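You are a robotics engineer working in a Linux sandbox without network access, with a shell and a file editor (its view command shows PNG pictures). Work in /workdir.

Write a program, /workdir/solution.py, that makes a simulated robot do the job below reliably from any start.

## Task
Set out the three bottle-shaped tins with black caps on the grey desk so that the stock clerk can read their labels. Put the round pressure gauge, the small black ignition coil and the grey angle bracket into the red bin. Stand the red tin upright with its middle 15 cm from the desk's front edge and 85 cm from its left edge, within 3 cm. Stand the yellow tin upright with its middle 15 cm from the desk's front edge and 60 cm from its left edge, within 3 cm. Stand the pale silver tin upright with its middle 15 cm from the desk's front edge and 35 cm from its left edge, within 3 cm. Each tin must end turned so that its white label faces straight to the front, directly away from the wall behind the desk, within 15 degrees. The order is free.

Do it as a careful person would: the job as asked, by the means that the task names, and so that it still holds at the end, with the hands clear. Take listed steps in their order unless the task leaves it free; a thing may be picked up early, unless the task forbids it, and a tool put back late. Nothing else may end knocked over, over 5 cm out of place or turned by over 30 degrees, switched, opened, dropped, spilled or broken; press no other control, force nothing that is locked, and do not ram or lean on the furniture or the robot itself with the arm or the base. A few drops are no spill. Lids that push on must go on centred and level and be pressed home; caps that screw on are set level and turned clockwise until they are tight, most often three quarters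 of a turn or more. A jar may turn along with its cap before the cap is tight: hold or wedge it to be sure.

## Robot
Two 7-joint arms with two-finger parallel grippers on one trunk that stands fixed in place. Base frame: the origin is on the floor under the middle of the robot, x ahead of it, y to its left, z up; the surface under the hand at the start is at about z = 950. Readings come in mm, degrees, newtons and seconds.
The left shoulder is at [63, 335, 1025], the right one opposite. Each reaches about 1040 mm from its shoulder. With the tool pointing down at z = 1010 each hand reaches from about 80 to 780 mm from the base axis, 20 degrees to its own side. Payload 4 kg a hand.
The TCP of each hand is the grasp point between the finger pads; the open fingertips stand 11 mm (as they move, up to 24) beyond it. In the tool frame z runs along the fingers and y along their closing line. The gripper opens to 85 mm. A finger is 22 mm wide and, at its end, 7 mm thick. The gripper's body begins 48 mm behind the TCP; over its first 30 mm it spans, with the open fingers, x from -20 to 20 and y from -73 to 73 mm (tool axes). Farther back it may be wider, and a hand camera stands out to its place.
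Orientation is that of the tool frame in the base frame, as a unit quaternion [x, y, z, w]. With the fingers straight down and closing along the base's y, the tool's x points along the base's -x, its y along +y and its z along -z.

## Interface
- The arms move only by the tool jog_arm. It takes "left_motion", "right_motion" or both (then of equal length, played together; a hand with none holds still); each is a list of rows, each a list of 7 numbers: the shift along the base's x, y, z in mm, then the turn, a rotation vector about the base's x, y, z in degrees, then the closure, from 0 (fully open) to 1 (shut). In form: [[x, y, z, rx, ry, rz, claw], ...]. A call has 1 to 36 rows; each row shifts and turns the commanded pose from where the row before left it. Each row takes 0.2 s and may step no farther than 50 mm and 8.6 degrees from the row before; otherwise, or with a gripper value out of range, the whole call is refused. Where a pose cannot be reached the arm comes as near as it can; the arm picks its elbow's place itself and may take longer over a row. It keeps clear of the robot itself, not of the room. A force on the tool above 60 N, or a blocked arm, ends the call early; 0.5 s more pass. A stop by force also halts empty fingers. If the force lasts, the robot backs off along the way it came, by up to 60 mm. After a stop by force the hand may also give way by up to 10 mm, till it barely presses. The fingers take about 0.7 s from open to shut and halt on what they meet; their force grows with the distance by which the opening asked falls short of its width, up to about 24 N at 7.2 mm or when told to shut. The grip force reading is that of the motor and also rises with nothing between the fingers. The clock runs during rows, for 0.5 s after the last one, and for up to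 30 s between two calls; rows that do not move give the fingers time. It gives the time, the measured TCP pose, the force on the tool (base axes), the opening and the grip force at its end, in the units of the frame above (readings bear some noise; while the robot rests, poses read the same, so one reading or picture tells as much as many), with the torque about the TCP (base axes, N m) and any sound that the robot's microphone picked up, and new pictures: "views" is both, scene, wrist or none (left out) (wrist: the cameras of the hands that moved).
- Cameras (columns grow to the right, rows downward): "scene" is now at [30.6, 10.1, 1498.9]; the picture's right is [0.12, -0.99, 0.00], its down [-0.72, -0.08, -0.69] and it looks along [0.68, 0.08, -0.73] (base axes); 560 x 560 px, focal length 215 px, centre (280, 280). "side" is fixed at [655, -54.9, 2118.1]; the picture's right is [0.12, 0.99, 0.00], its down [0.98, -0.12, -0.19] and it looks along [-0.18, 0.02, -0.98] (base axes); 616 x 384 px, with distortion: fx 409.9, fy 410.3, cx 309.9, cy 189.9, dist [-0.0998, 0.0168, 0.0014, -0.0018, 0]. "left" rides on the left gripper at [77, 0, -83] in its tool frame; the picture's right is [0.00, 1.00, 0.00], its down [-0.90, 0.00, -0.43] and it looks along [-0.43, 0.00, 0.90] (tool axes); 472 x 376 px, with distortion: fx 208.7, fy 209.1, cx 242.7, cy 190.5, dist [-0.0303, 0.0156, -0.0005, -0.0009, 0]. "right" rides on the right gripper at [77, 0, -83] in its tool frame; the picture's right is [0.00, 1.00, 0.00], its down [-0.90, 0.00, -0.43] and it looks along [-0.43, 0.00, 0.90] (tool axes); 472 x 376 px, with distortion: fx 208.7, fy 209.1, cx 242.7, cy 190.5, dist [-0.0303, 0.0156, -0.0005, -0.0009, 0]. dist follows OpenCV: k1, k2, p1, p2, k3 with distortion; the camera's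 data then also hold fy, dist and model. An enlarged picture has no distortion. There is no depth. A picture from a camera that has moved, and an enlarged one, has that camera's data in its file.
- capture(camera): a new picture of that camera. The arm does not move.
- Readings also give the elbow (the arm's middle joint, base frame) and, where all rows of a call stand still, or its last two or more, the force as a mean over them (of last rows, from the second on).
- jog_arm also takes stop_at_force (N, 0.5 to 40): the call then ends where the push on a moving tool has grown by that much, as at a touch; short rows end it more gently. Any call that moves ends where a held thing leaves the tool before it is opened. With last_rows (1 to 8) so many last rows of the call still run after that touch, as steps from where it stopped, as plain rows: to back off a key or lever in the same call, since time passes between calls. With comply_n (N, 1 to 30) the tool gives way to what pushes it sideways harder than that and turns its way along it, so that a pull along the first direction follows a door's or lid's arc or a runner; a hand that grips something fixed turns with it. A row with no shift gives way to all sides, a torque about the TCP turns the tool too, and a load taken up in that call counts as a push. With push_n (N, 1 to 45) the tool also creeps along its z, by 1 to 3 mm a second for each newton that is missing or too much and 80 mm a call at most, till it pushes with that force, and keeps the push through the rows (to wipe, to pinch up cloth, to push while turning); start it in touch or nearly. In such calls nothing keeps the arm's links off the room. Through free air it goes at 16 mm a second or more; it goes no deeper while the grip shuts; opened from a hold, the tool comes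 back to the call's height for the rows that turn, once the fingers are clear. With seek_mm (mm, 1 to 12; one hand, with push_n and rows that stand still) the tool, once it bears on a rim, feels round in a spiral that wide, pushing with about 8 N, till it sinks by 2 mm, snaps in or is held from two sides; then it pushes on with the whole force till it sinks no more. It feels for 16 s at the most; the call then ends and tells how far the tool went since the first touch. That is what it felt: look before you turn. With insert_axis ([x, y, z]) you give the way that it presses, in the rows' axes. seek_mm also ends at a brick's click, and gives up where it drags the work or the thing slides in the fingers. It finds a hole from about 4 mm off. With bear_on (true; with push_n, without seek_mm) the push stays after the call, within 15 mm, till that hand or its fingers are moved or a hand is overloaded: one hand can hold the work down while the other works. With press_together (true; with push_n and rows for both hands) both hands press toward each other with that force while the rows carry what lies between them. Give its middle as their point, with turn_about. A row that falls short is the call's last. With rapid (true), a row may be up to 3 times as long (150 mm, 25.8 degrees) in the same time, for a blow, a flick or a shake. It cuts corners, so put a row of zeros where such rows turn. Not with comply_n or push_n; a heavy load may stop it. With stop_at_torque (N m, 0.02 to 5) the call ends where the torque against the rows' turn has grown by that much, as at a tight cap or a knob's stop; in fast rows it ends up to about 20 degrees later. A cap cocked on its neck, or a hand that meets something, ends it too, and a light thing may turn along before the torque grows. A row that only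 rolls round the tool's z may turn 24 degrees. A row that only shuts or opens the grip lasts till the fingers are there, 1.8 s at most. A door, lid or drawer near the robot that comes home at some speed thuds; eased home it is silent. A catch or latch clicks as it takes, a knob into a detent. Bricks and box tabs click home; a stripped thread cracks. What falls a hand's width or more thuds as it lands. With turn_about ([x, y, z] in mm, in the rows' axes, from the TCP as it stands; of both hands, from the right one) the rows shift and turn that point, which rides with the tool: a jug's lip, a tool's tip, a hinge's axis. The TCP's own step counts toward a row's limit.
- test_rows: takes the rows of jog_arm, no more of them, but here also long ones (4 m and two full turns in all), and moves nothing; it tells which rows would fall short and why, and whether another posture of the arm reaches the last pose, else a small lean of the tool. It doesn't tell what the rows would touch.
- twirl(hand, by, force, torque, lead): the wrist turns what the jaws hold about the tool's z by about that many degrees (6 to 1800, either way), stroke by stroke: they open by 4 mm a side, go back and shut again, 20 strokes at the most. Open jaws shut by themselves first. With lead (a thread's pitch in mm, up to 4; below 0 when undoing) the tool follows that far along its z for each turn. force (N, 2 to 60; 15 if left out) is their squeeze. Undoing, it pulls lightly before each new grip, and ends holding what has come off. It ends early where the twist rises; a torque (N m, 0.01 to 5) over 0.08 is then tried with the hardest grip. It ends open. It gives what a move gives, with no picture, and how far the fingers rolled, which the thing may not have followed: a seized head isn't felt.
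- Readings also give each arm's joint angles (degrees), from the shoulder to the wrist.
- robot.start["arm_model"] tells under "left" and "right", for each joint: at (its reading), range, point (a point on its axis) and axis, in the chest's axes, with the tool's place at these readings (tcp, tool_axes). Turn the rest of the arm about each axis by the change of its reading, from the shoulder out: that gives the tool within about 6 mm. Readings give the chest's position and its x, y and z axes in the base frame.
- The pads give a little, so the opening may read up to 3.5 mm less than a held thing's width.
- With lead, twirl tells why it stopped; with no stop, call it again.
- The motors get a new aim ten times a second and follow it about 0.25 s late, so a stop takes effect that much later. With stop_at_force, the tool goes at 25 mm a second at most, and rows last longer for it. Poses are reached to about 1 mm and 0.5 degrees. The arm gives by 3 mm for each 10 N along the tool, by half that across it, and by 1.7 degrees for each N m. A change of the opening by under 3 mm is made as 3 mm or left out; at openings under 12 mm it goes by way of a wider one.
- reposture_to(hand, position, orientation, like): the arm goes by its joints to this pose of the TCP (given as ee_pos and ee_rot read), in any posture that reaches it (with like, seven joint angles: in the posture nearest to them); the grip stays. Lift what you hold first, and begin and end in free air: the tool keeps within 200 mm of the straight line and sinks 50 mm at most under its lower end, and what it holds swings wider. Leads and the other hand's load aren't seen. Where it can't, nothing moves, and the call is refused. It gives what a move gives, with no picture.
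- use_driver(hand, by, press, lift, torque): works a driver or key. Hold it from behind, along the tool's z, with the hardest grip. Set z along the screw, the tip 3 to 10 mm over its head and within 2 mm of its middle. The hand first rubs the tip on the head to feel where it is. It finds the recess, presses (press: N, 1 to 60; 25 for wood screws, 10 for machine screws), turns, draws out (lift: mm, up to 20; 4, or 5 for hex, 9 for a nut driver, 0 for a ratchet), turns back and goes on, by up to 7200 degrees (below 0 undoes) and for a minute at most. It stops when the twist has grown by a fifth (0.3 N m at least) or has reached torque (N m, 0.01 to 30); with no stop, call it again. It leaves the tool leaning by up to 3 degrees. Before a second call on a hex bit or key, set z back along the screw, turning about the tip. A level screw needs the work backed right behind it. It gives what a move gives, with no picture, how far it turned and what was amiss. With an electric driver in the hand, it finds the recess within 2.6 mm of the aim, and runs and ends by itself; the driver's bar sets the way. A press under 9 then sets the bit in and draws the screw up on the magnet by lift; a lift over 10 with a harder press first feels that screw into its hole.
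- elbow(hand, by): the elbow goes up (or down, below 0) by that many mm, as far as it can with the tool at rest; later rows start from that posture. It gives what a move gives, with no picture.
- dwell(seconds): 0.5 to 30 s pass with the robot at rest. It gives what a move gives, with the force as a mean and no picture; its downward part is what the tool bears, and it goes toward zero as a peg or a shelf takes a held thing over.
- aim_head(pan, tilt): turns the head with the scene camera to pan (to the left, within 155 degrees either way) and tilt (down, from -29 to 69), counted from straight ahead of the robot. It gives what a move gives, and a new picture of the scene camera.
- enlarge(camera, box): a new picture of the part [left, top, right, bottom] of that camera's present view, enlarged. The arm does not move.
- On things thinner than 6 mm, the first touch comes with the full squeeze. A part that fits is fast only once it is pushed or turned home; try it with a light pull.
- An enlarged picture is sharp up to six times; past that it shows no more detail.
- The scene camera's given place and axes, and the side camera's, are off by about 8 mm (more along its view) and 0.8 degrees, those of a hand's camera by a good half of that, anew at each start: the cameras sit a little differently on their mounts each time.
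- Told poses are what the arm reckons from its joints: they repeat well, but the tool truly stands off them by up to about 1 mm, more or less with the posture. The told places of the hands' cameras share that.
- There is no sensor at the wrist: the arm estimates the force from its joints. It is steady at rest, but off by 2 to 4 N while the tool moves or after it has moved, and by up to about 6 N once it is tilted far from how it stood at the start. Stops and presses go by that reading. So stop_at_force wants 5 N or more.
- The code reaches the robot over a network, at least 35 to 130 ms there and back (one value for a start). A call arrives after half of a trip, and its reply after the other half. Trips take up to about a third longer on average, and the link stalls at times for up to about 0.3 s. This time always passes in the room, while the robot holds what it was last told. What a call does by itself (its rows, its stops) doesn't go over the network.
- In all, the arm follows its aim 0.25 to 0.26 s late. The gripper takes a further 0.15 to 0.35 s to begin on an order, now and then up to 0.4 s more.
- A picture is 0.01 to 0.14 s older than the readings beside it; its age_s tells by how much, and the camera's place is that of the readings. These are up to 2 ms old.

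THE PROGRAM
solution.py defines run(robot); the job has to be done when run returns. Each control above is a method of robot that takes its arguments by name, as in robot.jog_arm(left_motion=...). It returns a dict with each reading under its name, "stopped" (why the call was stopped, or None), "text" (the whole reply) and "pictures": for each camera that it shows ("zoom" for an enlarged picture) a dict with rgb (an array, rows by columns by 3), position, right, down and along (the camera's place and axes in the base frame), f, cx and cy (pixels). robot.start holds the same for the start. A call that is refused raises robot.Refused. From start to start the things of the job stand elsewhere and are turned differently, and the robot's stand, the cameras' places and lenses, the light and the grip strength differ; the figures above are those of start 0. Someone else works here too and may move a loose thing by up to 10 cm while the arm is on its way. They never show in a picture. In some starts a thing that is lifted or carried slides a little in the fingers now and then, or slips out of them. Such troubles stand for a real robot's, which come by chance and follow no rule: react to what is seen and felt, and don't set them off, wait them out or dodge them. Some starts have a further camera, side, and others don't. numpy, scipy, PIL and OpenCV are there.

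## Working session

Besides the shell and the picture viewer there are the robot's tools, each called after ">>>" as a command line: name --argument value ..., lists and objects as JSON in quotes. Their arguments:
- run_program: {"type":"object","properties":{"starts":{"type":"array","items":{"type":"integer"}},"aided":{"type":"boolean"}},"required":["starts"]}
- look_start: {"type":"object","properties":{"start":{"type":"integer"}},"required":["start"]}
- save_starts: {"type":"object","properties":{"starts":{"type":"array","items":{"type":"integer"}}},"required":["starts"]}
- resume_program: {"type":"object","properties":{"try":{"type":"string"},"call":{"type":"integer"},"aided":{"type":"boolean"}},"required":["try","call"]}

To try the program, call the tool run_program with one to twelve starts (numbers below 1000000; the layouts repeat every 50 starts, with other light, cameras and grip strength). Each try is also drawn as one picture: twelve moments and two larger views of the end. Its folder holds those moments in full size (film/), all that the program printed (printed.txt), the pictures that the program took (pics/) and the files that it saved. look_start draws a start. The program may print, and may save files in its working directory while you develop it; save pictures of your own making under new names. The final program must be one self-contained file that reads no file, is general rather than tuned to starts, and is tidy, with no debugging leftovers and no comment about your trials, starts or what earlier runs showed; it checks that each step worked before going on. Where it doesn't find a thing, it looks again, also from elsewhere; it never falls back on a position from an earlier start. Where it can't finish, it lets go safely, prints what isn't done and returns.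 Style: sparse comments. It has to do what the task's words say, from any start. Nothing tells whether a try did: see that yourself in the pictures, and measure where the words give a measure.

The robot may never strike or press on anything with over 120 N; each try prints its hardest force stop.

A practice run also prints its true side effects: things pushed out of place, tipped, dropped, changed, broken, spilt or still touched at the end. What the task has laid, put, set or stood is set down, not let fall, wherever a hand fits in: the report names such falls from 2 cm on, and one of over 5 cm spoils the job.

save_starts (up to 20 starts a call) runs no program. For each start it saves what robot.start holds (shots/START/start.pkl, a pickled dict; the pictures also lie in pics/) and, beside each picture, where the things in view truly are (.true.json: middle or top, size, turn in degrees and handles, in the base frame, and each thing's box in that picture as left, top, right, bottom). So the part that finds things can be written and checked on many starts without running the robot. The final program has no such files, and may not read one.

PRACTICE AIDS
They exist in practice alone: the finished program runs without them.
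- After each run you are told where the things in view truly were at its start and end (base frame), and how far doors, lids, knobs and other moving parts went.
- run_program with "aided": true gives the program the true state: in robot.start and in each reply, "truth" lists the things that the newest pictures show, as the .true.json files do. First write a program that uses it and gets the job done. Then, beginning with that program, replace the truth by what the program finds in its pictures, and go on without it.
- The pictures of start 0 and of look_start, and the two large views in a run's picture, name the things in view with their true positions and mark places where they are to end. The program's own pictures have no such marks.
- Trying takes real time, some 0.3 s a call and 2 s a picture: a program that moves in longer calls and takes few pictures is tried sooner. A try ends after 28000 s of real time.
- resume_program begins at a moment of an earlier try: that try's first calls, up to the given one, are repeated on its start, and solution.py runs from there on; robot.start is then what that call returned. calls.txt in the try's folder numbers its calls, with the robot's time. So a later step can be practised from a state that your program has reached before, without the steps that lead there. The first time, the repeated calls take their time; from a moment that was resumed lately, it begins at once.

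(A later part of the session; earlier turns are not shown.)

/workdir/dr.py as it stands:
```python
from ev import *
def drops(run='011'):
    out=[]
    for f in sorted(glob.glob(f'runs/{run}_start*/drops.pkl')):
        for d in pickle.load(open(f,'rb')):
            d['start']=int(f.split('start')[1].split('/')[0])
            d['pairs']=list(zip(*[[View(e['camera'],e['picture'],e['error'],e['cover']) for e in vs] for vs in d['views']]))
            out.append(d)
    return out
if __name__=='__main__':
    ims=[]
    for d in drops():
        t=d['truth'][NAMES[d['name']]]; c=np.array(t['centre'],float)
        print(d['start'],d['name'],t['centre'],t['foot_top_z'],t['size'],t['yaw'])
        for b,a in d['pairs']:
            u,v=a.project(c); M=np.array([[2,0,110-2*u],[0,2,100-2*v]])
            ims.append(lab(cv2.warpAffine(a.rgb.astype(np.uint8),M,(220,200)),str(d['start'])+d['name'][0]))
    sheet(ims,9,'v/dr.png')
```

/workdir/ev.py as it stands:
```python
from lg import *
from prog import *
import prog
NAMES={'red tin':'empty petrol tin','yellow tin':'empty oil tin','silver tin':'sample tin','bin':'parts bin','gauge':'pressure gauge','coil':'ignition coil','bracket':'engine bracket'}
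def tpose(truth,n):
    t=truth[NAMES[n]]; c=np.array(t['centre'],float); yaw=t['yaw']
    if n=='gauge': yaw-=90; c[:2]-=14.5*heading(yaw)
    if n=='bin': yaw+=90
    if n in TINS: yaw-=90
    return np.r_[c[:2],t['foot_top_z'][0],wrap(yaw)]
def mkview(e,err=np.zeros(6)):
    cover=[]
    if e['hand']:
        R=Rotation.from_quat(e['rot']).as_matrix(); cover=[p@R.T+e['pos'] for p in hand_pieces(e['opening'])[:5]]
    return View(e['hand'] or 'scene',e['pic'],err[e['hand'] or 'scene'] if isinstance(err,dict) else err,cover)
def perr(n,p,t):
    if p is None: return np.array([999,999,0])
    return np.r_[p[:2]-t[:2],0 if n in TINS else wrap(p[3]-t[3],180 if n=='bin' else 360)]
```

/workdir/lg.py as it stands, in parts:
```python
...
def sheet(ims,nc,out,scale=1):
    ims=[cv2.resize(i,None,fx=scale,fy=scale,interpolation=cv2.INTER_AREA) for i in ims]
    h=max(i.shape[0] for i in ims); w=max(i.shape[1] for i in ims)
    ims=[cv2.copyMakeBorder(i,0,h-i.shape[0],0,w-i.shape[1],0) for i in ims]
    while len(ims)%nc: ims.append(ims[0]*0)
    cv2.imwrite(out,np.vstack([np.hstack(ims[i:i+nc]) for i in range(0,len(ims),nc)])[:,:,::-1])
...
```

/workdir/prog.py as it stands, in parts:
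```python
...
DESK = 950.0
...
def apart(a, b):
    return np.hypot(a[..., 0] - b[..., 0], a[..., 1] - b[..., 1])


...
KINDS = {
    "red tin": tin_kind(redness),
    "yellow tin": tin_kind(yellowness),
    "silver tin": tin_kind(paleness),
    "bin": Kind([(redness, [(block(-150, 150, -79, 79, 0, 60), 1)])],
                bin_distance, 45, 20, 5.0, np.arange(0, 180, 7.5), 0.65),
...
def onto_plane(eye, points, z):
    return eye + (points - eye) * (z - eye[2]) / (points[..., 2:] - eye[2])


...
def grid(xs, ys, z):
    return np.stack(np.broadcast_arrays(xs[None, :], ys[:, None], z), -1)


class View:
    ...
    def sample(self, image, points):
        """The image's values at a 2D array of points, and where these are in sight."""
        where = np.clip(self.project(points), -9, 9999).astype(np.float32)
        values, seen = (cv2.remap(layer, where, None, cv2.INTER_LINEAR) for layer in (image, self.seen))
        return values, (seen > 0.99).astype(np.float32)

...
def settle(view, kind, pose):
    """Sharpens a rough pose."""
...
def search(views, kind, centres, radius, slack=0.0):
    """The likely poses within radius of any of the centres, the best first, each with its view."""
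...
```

View /workdir/v/dr.png

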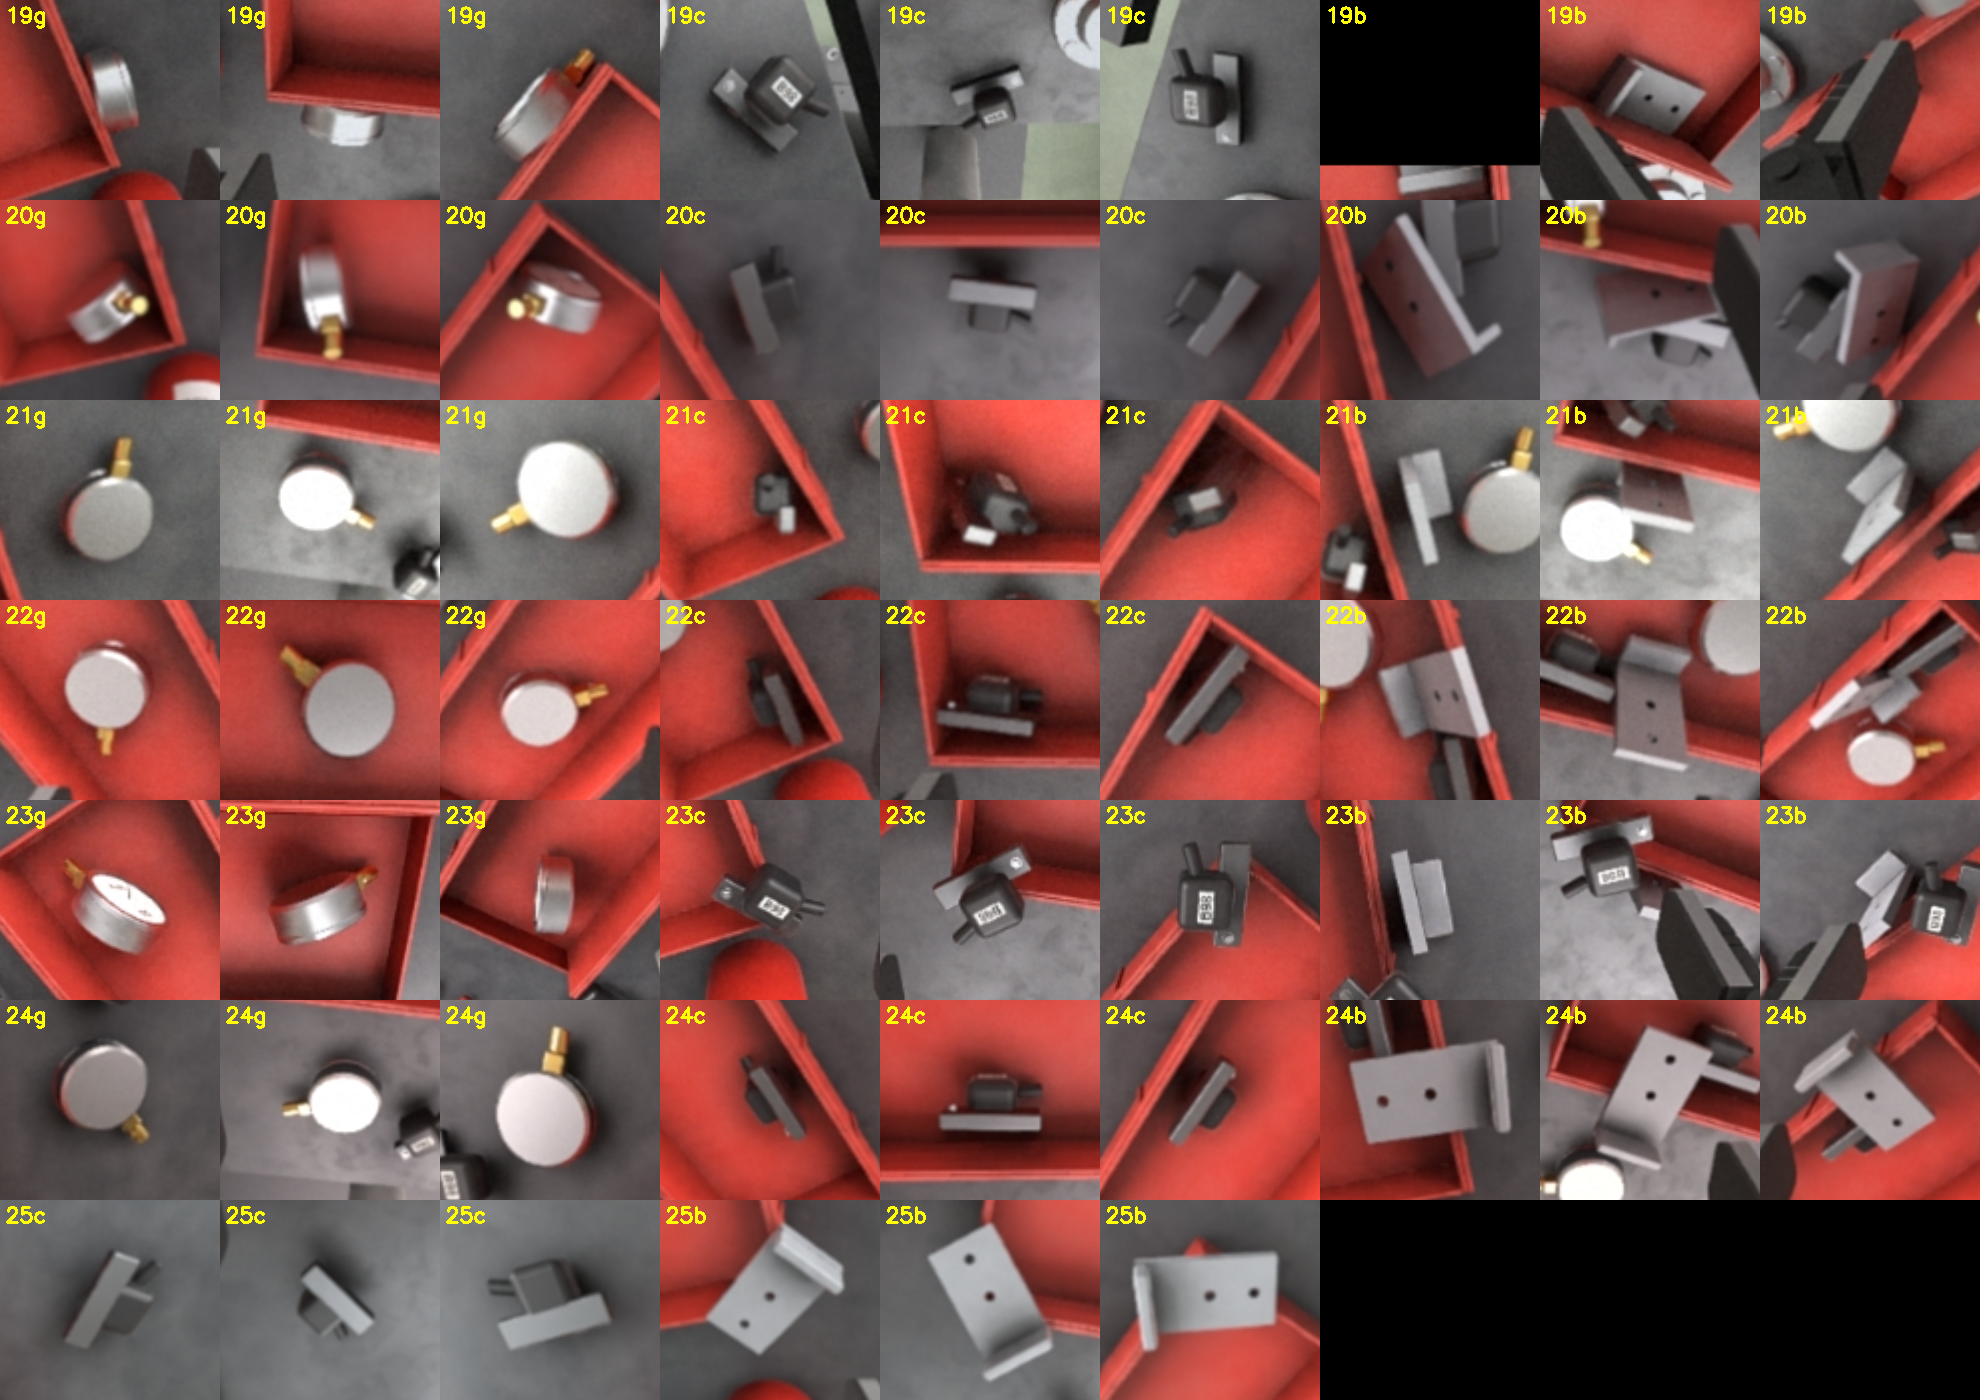

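```bash
cd /workdir && cat > t12.py <<'EOF'
from dr import *
import time
def change_map(before,after):
    old,new=(np.log(cv2.GaussianBlur(v.rgb,(0,0),0.8)+20) for v in (before,after))
    return old,new
ims=[]
for d in drops():
    t=d['truth'][NAMES[d['name']]]; c=np.array(t['centre'],float)
    xs,ys=(c[i]+np.arange(-110,110,1.0) for i in (0,1))
    for b,a in d['pairs']:
        old,new=change_map(b,a)
        (o,s0),(n,s1)=b.sample(old,grid(xs,ys,c[2])),a.sample(new,grid(xs,ys,c[2]))
        df=np.linalg.norm(n-o,axis=-1)*s0*s1
        im=cv2.applyColorMap(np.clip(df*255/0.8,0,255).astype(np.uint8),cv2.COLORMAP_JET)[:,:,::-1].copy(); im[s0*s1==0]=0
        ims.append(lab(im[10:210],str(d['start'])+d['name'][0]))
sheet(ims,9,'v/dr2.png',0.8)
EOF
python t12.py
```

```text
(no output)
```

View /workdir/v/dr2.png

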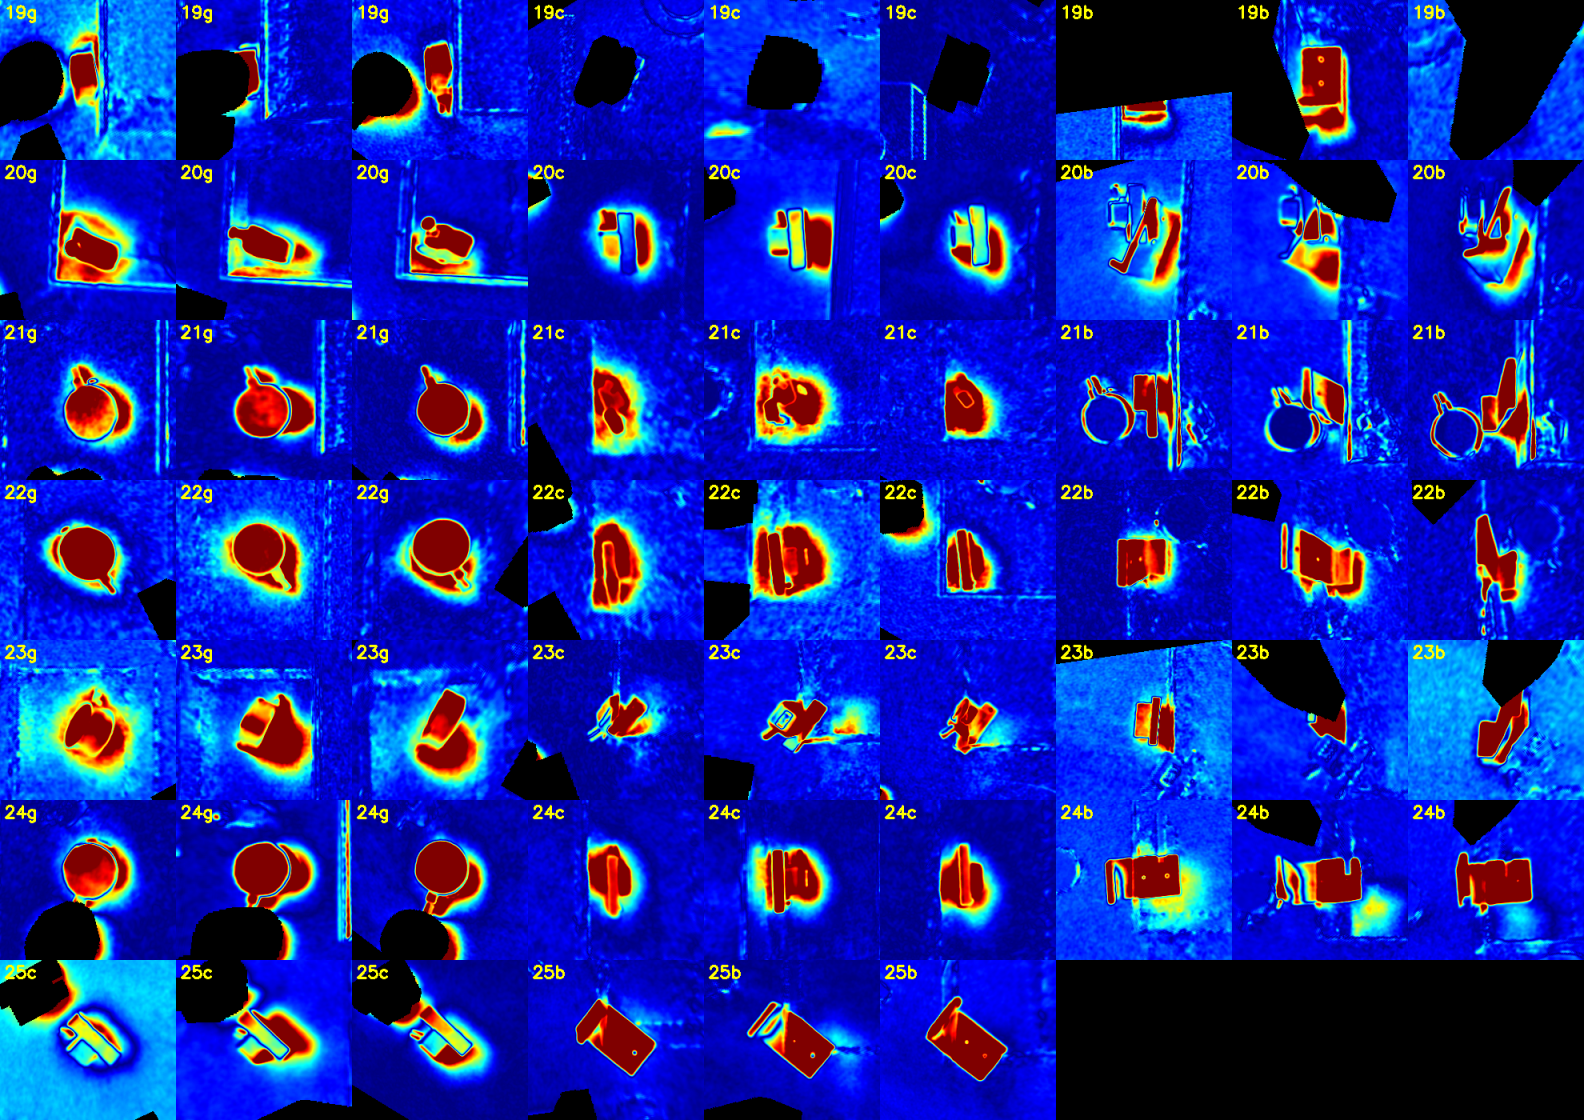

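```bash
cd /workdir && cat > t13.py <<'EOF'
from dr import *
import time
def new_edges(pairs,centre,reach=260,grain=2.0,thr=0.45,tau=0.04):
    xs,ys=(centre[i]+np.arange(-reach,reach,grain) for i in (0,1))
    logs=[[np.log(v.rgb+20) for v in p] for p in pairs]
    found=[];vol=[]
    zs=DESK+np.arange(4,104,3.0)
    for z in zs:
        points=grid(xs,ys,z); total=count=0
        for pair,images in zip(pairs,logs):
            (old,seen),(new,still)=(v.sample(im,points) for v,im in zip(pair,images))
            def sharp(im):
                im=cv2.GaussianBlur(im,(0,0),0.7)-cv2.GaussianBlur(im,(0,0),2.5)
                return cv2.Sobel(im,cv2.CV_32F,1,0,scale=1/8)+1j*cv2.Sobel(im,cv2.CV_32F,0,1,scale=1/8)
            a,b=sharp(new),sharp(old)
            edge=(a**2).mean(-1); fresh=np.minimum(np.abs(edge),(np.abs(a-b)**2).mean(-1)*1.0)*(np.abs(edge)>1.5*(np.abs(b)**2).mean(-1))
            ok=cv2.erode(seen*still,np.ones((7,7)))
            total=total+ok*edge/(np.abs(edge)+1e-9)*fresh/(fresh+tau**2); count=count+ok
        vol.append(np.abs(total)/np.maximum(count,2.5))
    vol=np.array(vol)
    return xs,ys,zs,vol
if __name__=='__main__':
  ims=[];import sys
  tau=float(sys.argv[1]); thr=float(sys.argv[2])
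  for d in drops():
    t=d['truth'][NAMES[d['name']]]; c=np.array(t['centre'],float)
    t0=time.time()
    xs,ys,zs,vol=new_edges(d['pairs'],c,110,tau=tau)
    best=vol.max(0); h=zs[vol.argmax(0)]-DESK
    im=cv2.applyColorMap(np.clip(h*255/100,0,255).astype(np.uint8),cv2.COLORMAP_JET)[:,:,::-1].copy(); im=(im*(best>thr)[...,None]).astype(np.uint8)
    g=np.dstack([np.clip(best*255,0,255).astype(np.uint8)]*3)
    a=d['pairs'][0][1]; rgb=a.sample(a.rgb,grid(xs,ys,c[2]))[0].astype(np.uint8)
    ims+= [lab(cv2.resize(x,None,fx=2,fy=2,interpolation=cv2.INTER_NEAREST)[10:210],str(d['start'])+d['name'][0]) for x in (rgb,g,im)]
  print(time.time()-t0)
  sheet(ims,9,'v/dr2.png',0.8)
EOF
python t13.py 0.012 0.7
```

```text
0.18849492073059082
```

View /workdir/v/dr2.png

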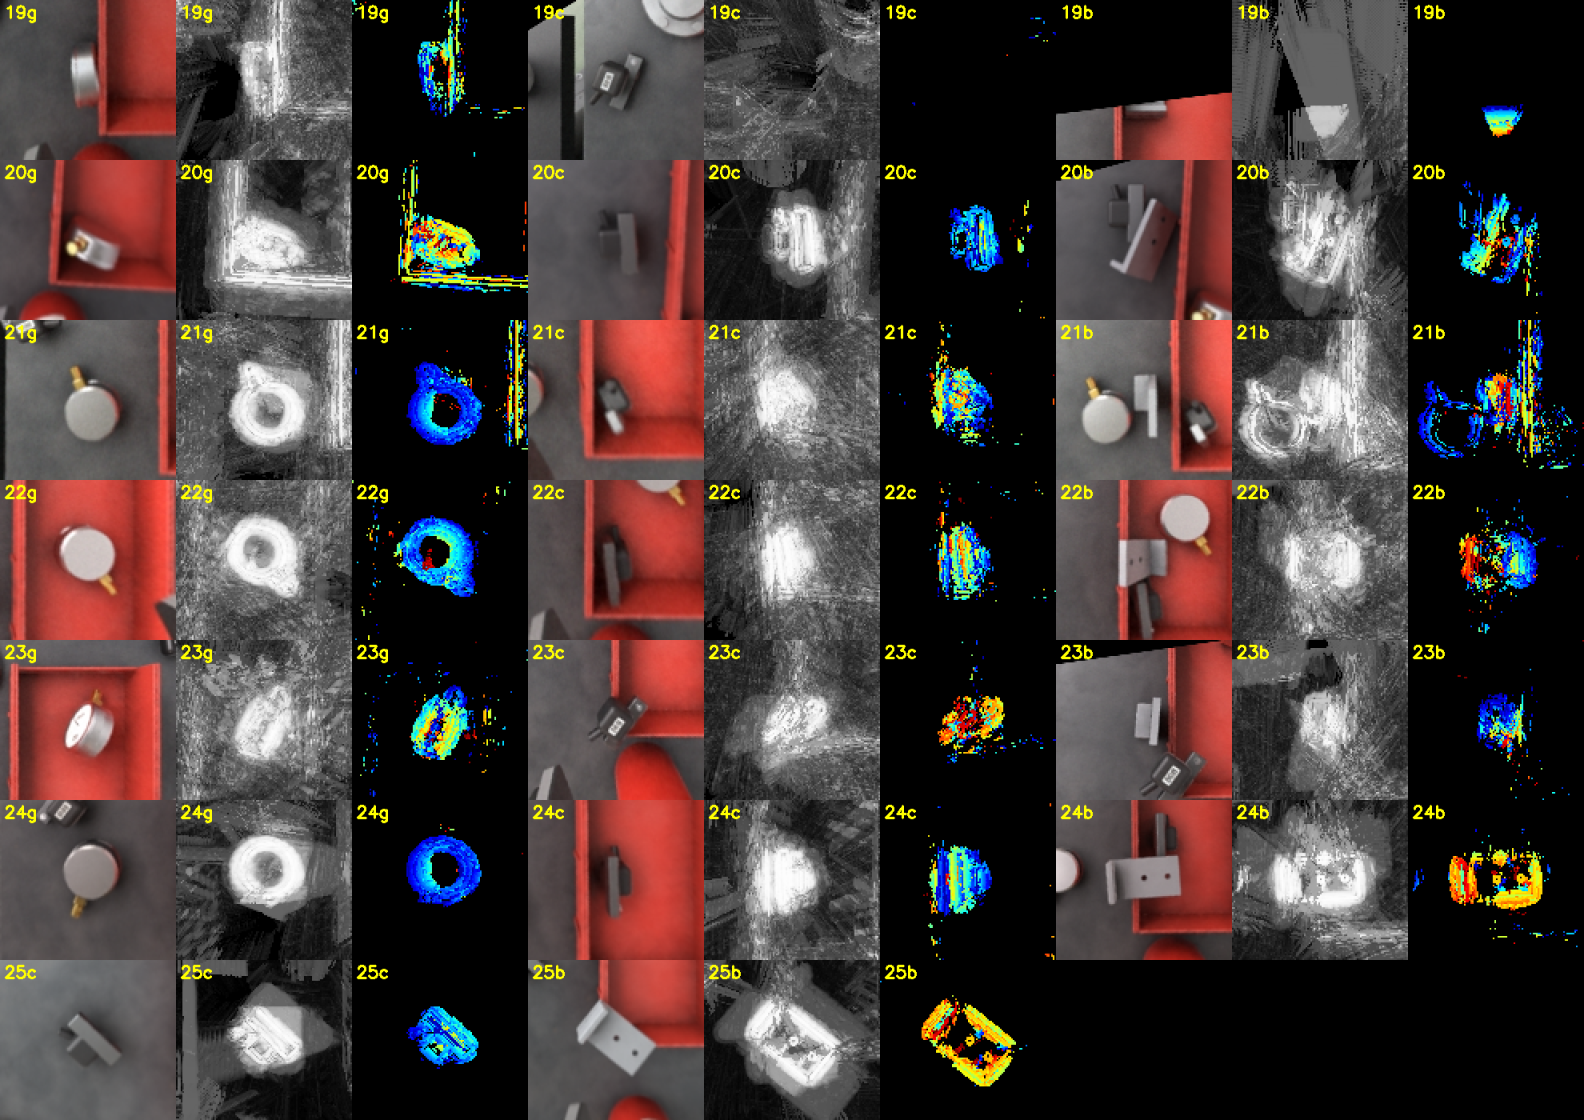

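```bash
cd /workdir && cat > t13.py <<'EOF'
from dr import *
import time
def thin_edges(view, points, lo):
    rgb, seen = view.sample(np.log(view.rgb + 20), points)
    smooth = cv2.GaussianBlur(rgb, (0, 0), 1.0)
    dx, dy = (cv2.Sobel(smooth, cv2.CV_32F, i, 1 - i) for i in (1, 0))
    thin = cv2.Canny(np.int16(dx * 1000), np.int16(dy * 1000), lo, 2*lo, L2gradient=True) > 0
    direction = ((dx + 1j * dy) ** 2).sum(-1)
    return thin * direction / (np.abs(direction) + 1e-9), cv2.erode(seen, np.ones((7, 7)))
def new_edges(pairs,centre,reach=260,grain=1.5,lo=120,thr=2.4):
    xs,ys=(centre[i]+np.arange(-reach,reach,grain) for i in (0,1))
    fields=[]
    for before,after in pairs:
        (old,seen),(new,still)=thin_edges(before,grid(xs,ys,DESK),lo/1.5),thin_edges(after,grid(xs,ys,DESK),lo)
        new=new*seen*still*(cv2.dilate(np.abs(old),np.ones((5,5)))==0)
        f=cv2.blur(np.dstack([new.real,new.imag]).astype(np.float32),(3,3))
        fields.append(f/np.maximum(np.linalg.norm(f,axis=-1,keepdims=True),0.1))
    cloud=[]
    for z in DESK+np.arange(4,104,2.0):
        points=grid(xs,ys,z); total=0
        for (_,view),field in zip(pairs,fields):
            where=((onto_plane(view.eye,points,DESK)[...,:2]-(xs[0],ys[0]))/grain).astype(np.float32)
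            total=total+cv2.remap(field,where,None,cv2.INTER_LINEAR)
        cloud.append(points[np.linalg.norm(total,axis=-1)>thr])
    return np.vstack(cloud),fields,xs,ys
if __name__=='__main__':
  ims=[];import sys
  lo=float(sys.argv[1]); thr=float(sys.argv[2])
  for d in drops():
    t=d['truth'][NAMES[d['name']]]; c=np.array(t['centre'],float)
    t0=time.time()
    P,F,xs,ys=new_edges(d['pairs'],c,150,lo=lo,thr=thr)
    im=np.zeros((200,200,3),np.uint8); P=P[np.argsort(P[:,2])]
    col=cv2.applyColorMap(np.arange(256,dtype=np.uint8)[None],cv2.COLORMAP_JET)[0,:,::-1]
    for p in P:
        u,v=np.round(p[:2]-c[:2]+100).astype(int)
        cv2.circle(im,(int(u),int(v)),1,col[int(min(255,(p[2]-DESK)*2.55))].tolist(),-1)
    g=(np.dstack([np.linalg.norm(f,axis=-1) for f in F])*255).clip(0,255).astype(np.uint8)
    a=d['pairs'][0][1]; rgb=a.sample(a.rgb,grid(c[0]+np.arange(-100,100.),c[1]+np.arange(-100,100.),c[2]))[0].astype(np.uint8)
    ims+= [lab(x,str(d['start'])+d['name'][0]) for x in (rgb,g,im)]
  print(time.time()-t0)
  sheet(ims,9,'v/dr2.png',0.85)
EOF
python t13.py 130 2.5
```

```text
0.23114514350891113
```

View /workdir/v/dr2.png

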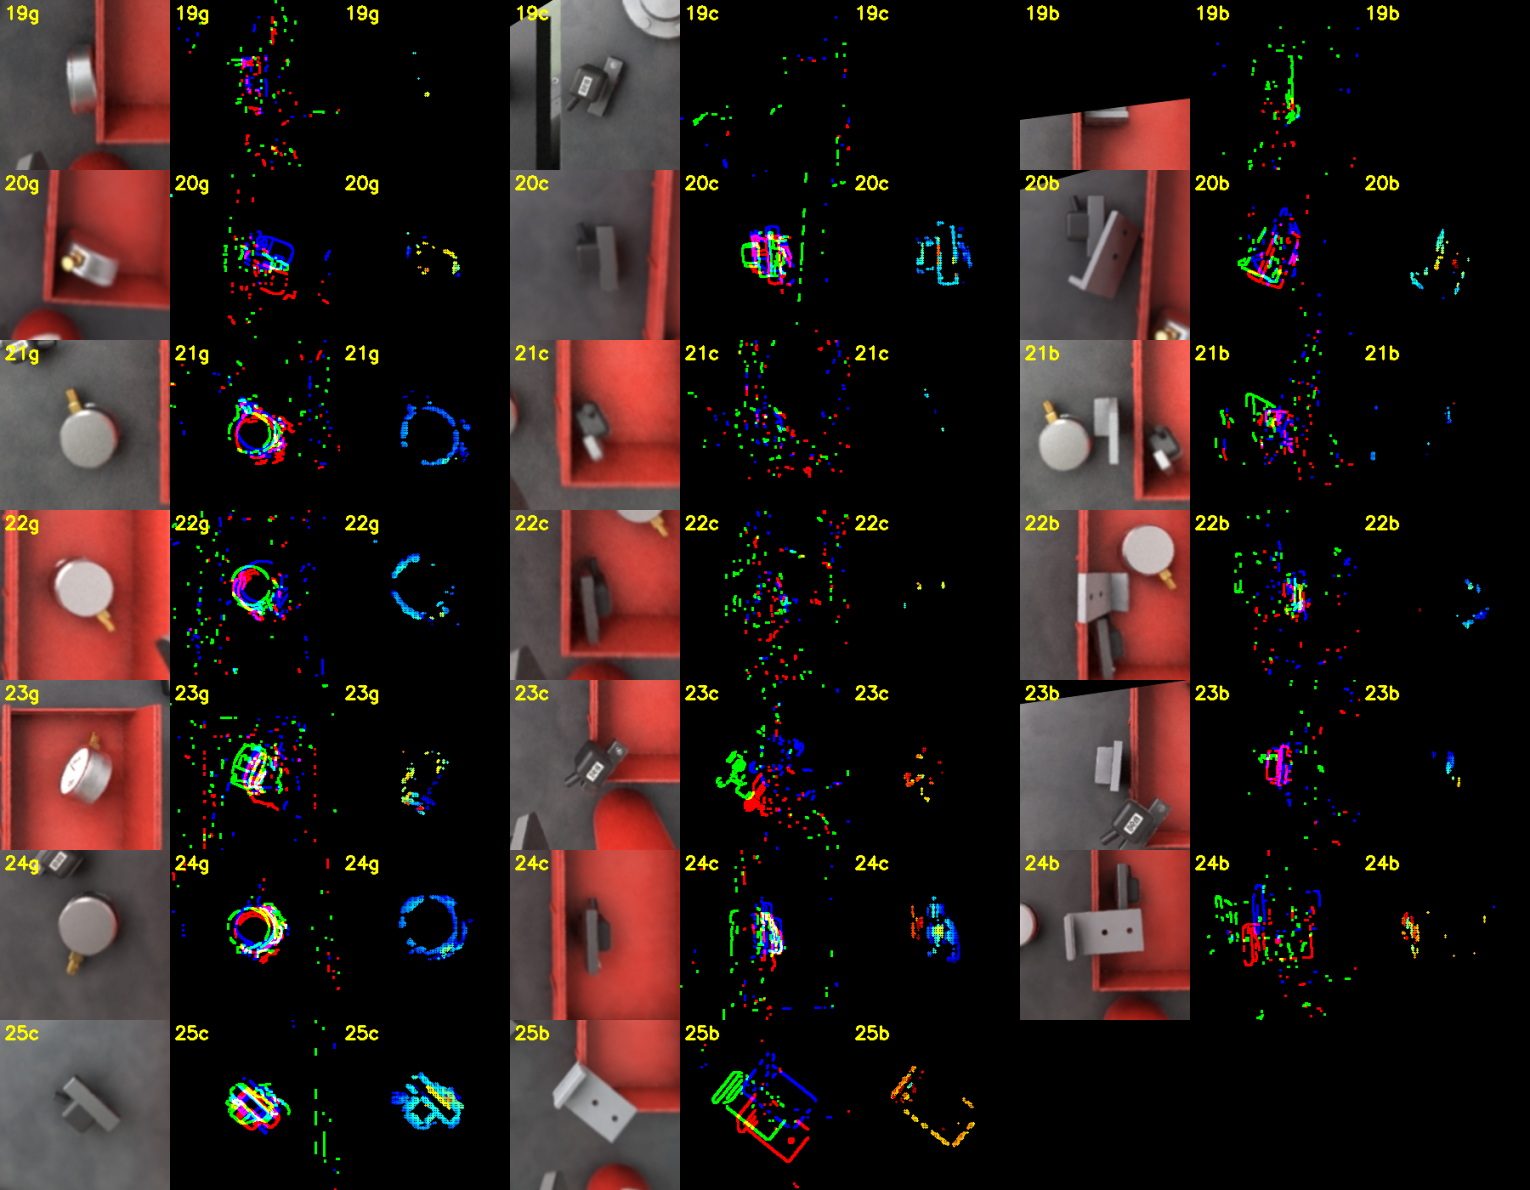

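```bash
cd /workdir && python - <<'EOF'
s=open('t13.py').read()
s=s.replace("np.log(view.rgb + 20)","np.log(view.rgb + 40)")
s=s.replace("return thin * direction / (np.abs(direction) + 1e-9), cv2.erode","return thin, direction, cv2.erode")
s=s.replace('''(old,seen),(new,still)=thin_edges(before,grid(xs,ys,DESK),lo/1.5),thin_edges(after,grid(xs,ys,DESK),lo)
        new=new*seen*still*(cv2.dilate(np.abs(old),np.ones((5,5)))==0)''','''(_,old,seen),(thin,new,still)=thin_edges(before,grid(xs,ys,DESK),lo),thin_edges(after,grid(xs,ys,DESK),lo)
        new=thin*seen*still*(np.abs(new)>2*cv2.dilate(np.abs(old),np.ones((3,3))))*new/(np.abs(new)+1e-9)''')
open('t13.py','w').write(s)
EOF
python t13.py 110 2.4
```

```text
0.23395037651062012
```

View /workdir/v/dr2.png

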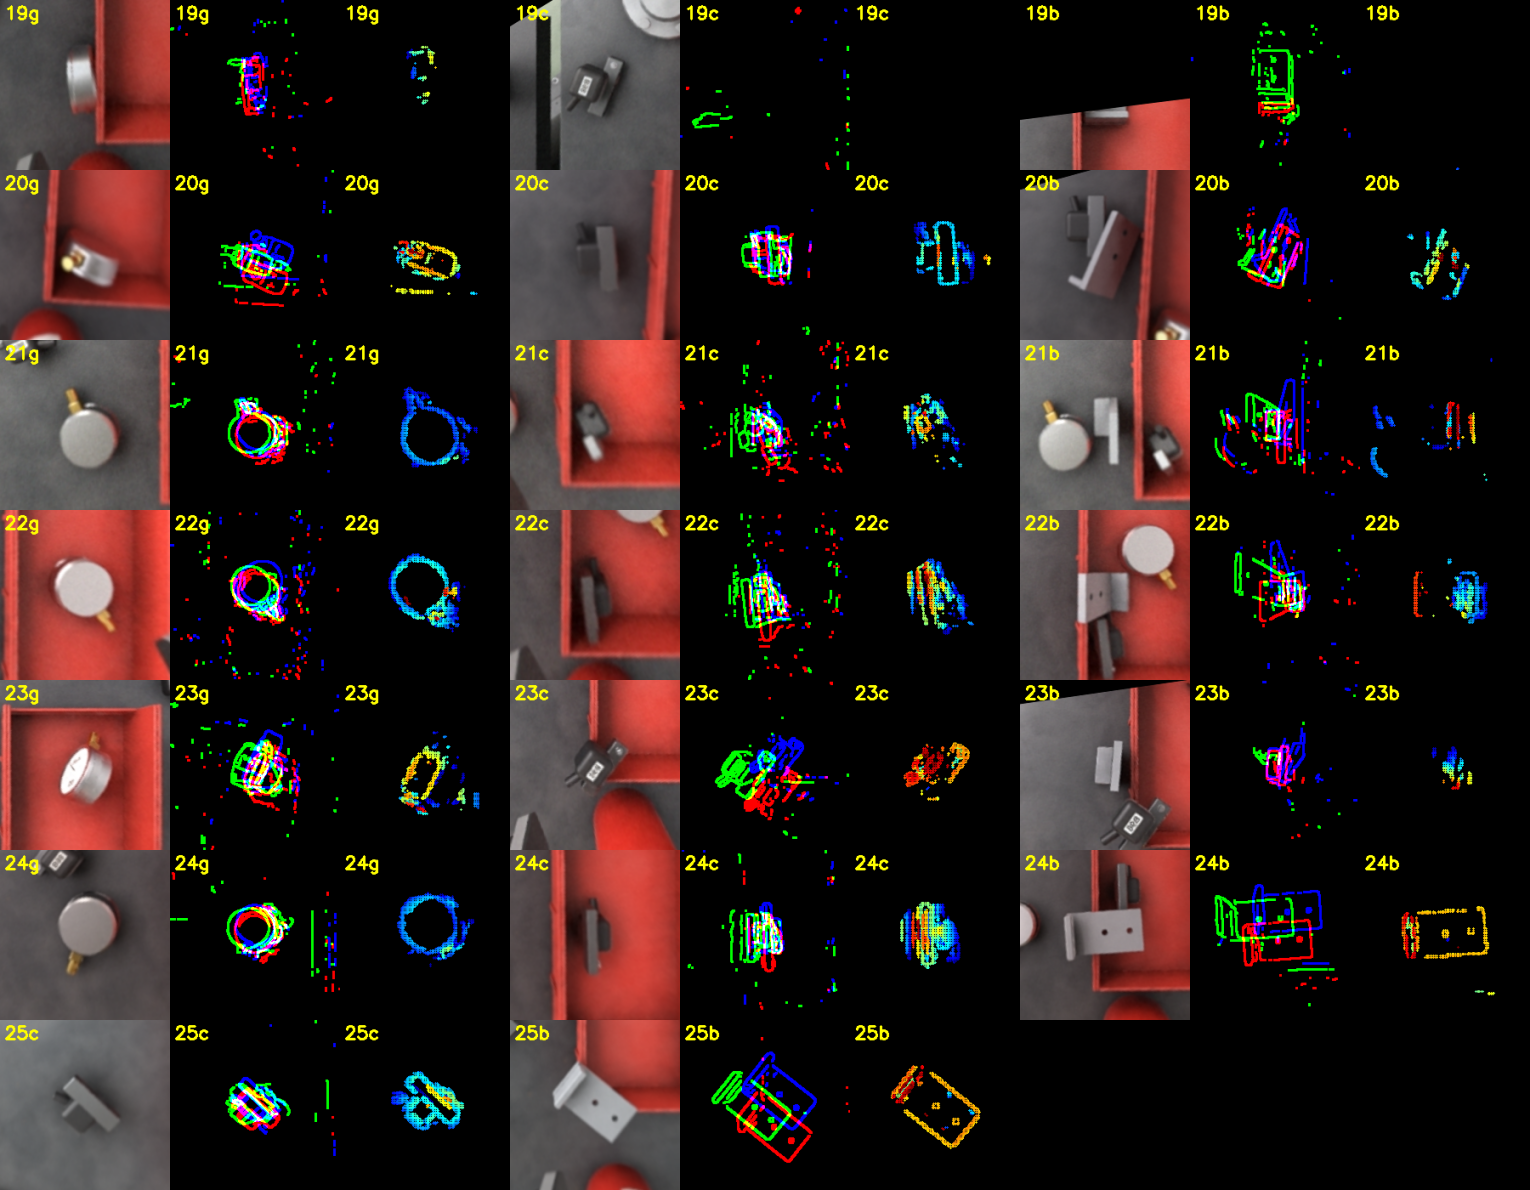

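```bash
cd /workdir && cat > t14.py <<'EOF'
from dr import *
for d in drops():
    n=d['name']; t=d['truth'][NAMES[n]]; c=np.array(t['centre'],float); k=KINDS[n]; out=[]
    for b,a in d['pairs']:
        r=search([a],k,[np.r_[c[:2],DESK+2]],100,slack=0.3)
        if r:
            p=r[0][0]; out.append('%.2f d%3.0f'%(settle(a,k,p)[0],apart(p,c)))
    print(d['start'],n,t['foot_top_z'],k.least,out)
EOF
python t14.py
```

```text
19 gauge [927.0, 1025.0] 0.65 ['0.45 d 10', '0.51 d 32', '0.62 d 22']
19 coil [950.0, 982.0] 0.63 ['0.75 d  2', '0.72 d  2', '0.76 d  1']
19 bracket [954.0, 984.0] 0.72 ['0.79 d  5']
20 gauge [940.0, 1053.0] 0.65 ['0.48 d 38', '0.56 d  5', '0.53 d 29']
20 coil [950.0, 982.0] 0.63 ['0.46 d 40', '0.48 d 55', '0.48 d 68']
20 bracket [936.0, 1008.0] 0.72 ['0.50 d139', '0.45 d110']
21 gauge [950.0, 976.0] 0.65 ['0.86 d 11', '0.77 d 15', '0.85 d 16']
21 coil [939.0, 1025.0] 0.63 ['0.61 d 21', '0.66 d 22', '0.66 d  5']
21 bracket [950.0, 1040.0] 0.72 ['0.45 d 66', '0.54 d 44']
22 gauge [954.0, 980.0] 0.65 ['0.79 d 11', '0.84 d 14', '0.81 d 12']
22 coil [954.0, 1000.0] 0.63 ['0.63 d 22', '0.59 d 27', '0.59 d 30']
22 bracket [954.0, 1046.0] 0.72 ['0.52 d 17', '0.58 d 52', '0.48 d105']
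23 gauge [931.0, 1029.0] 0.65 ['0.74 d 13', '0.65 d 22', '0.51 d 14']
23 coil [1010.0, 1042.0] 0.63 ['0.56 d 41', '0.54 d 27', '0.52 d 94']
23 bracket [950.0, 1040.0] 0.72 ['0.48 d 79']
24 gauge [950.0, 976.0] 0.65 ['0.85 d 18', '0.84 d 16', '0.90 d 13']
24 coil [954.0, 1000.0] 0.63 ['0.58 d 21', '0.59 d 28', '0.50 d 20']
24 bracket [1010.0, 1040.0] 0.72 ['0.55 d 18', '0.51 d 34', '0.57 d 48']
25 coil [950.0, 982.0] 0.63 ['0.38 d 38', '0.42 d 35', '0.41 d 36']
25 bracket [1010.0, 1040.0] 0.72 ['0.52 d 66', '0.54 d 16', '0.58 d 33']
```

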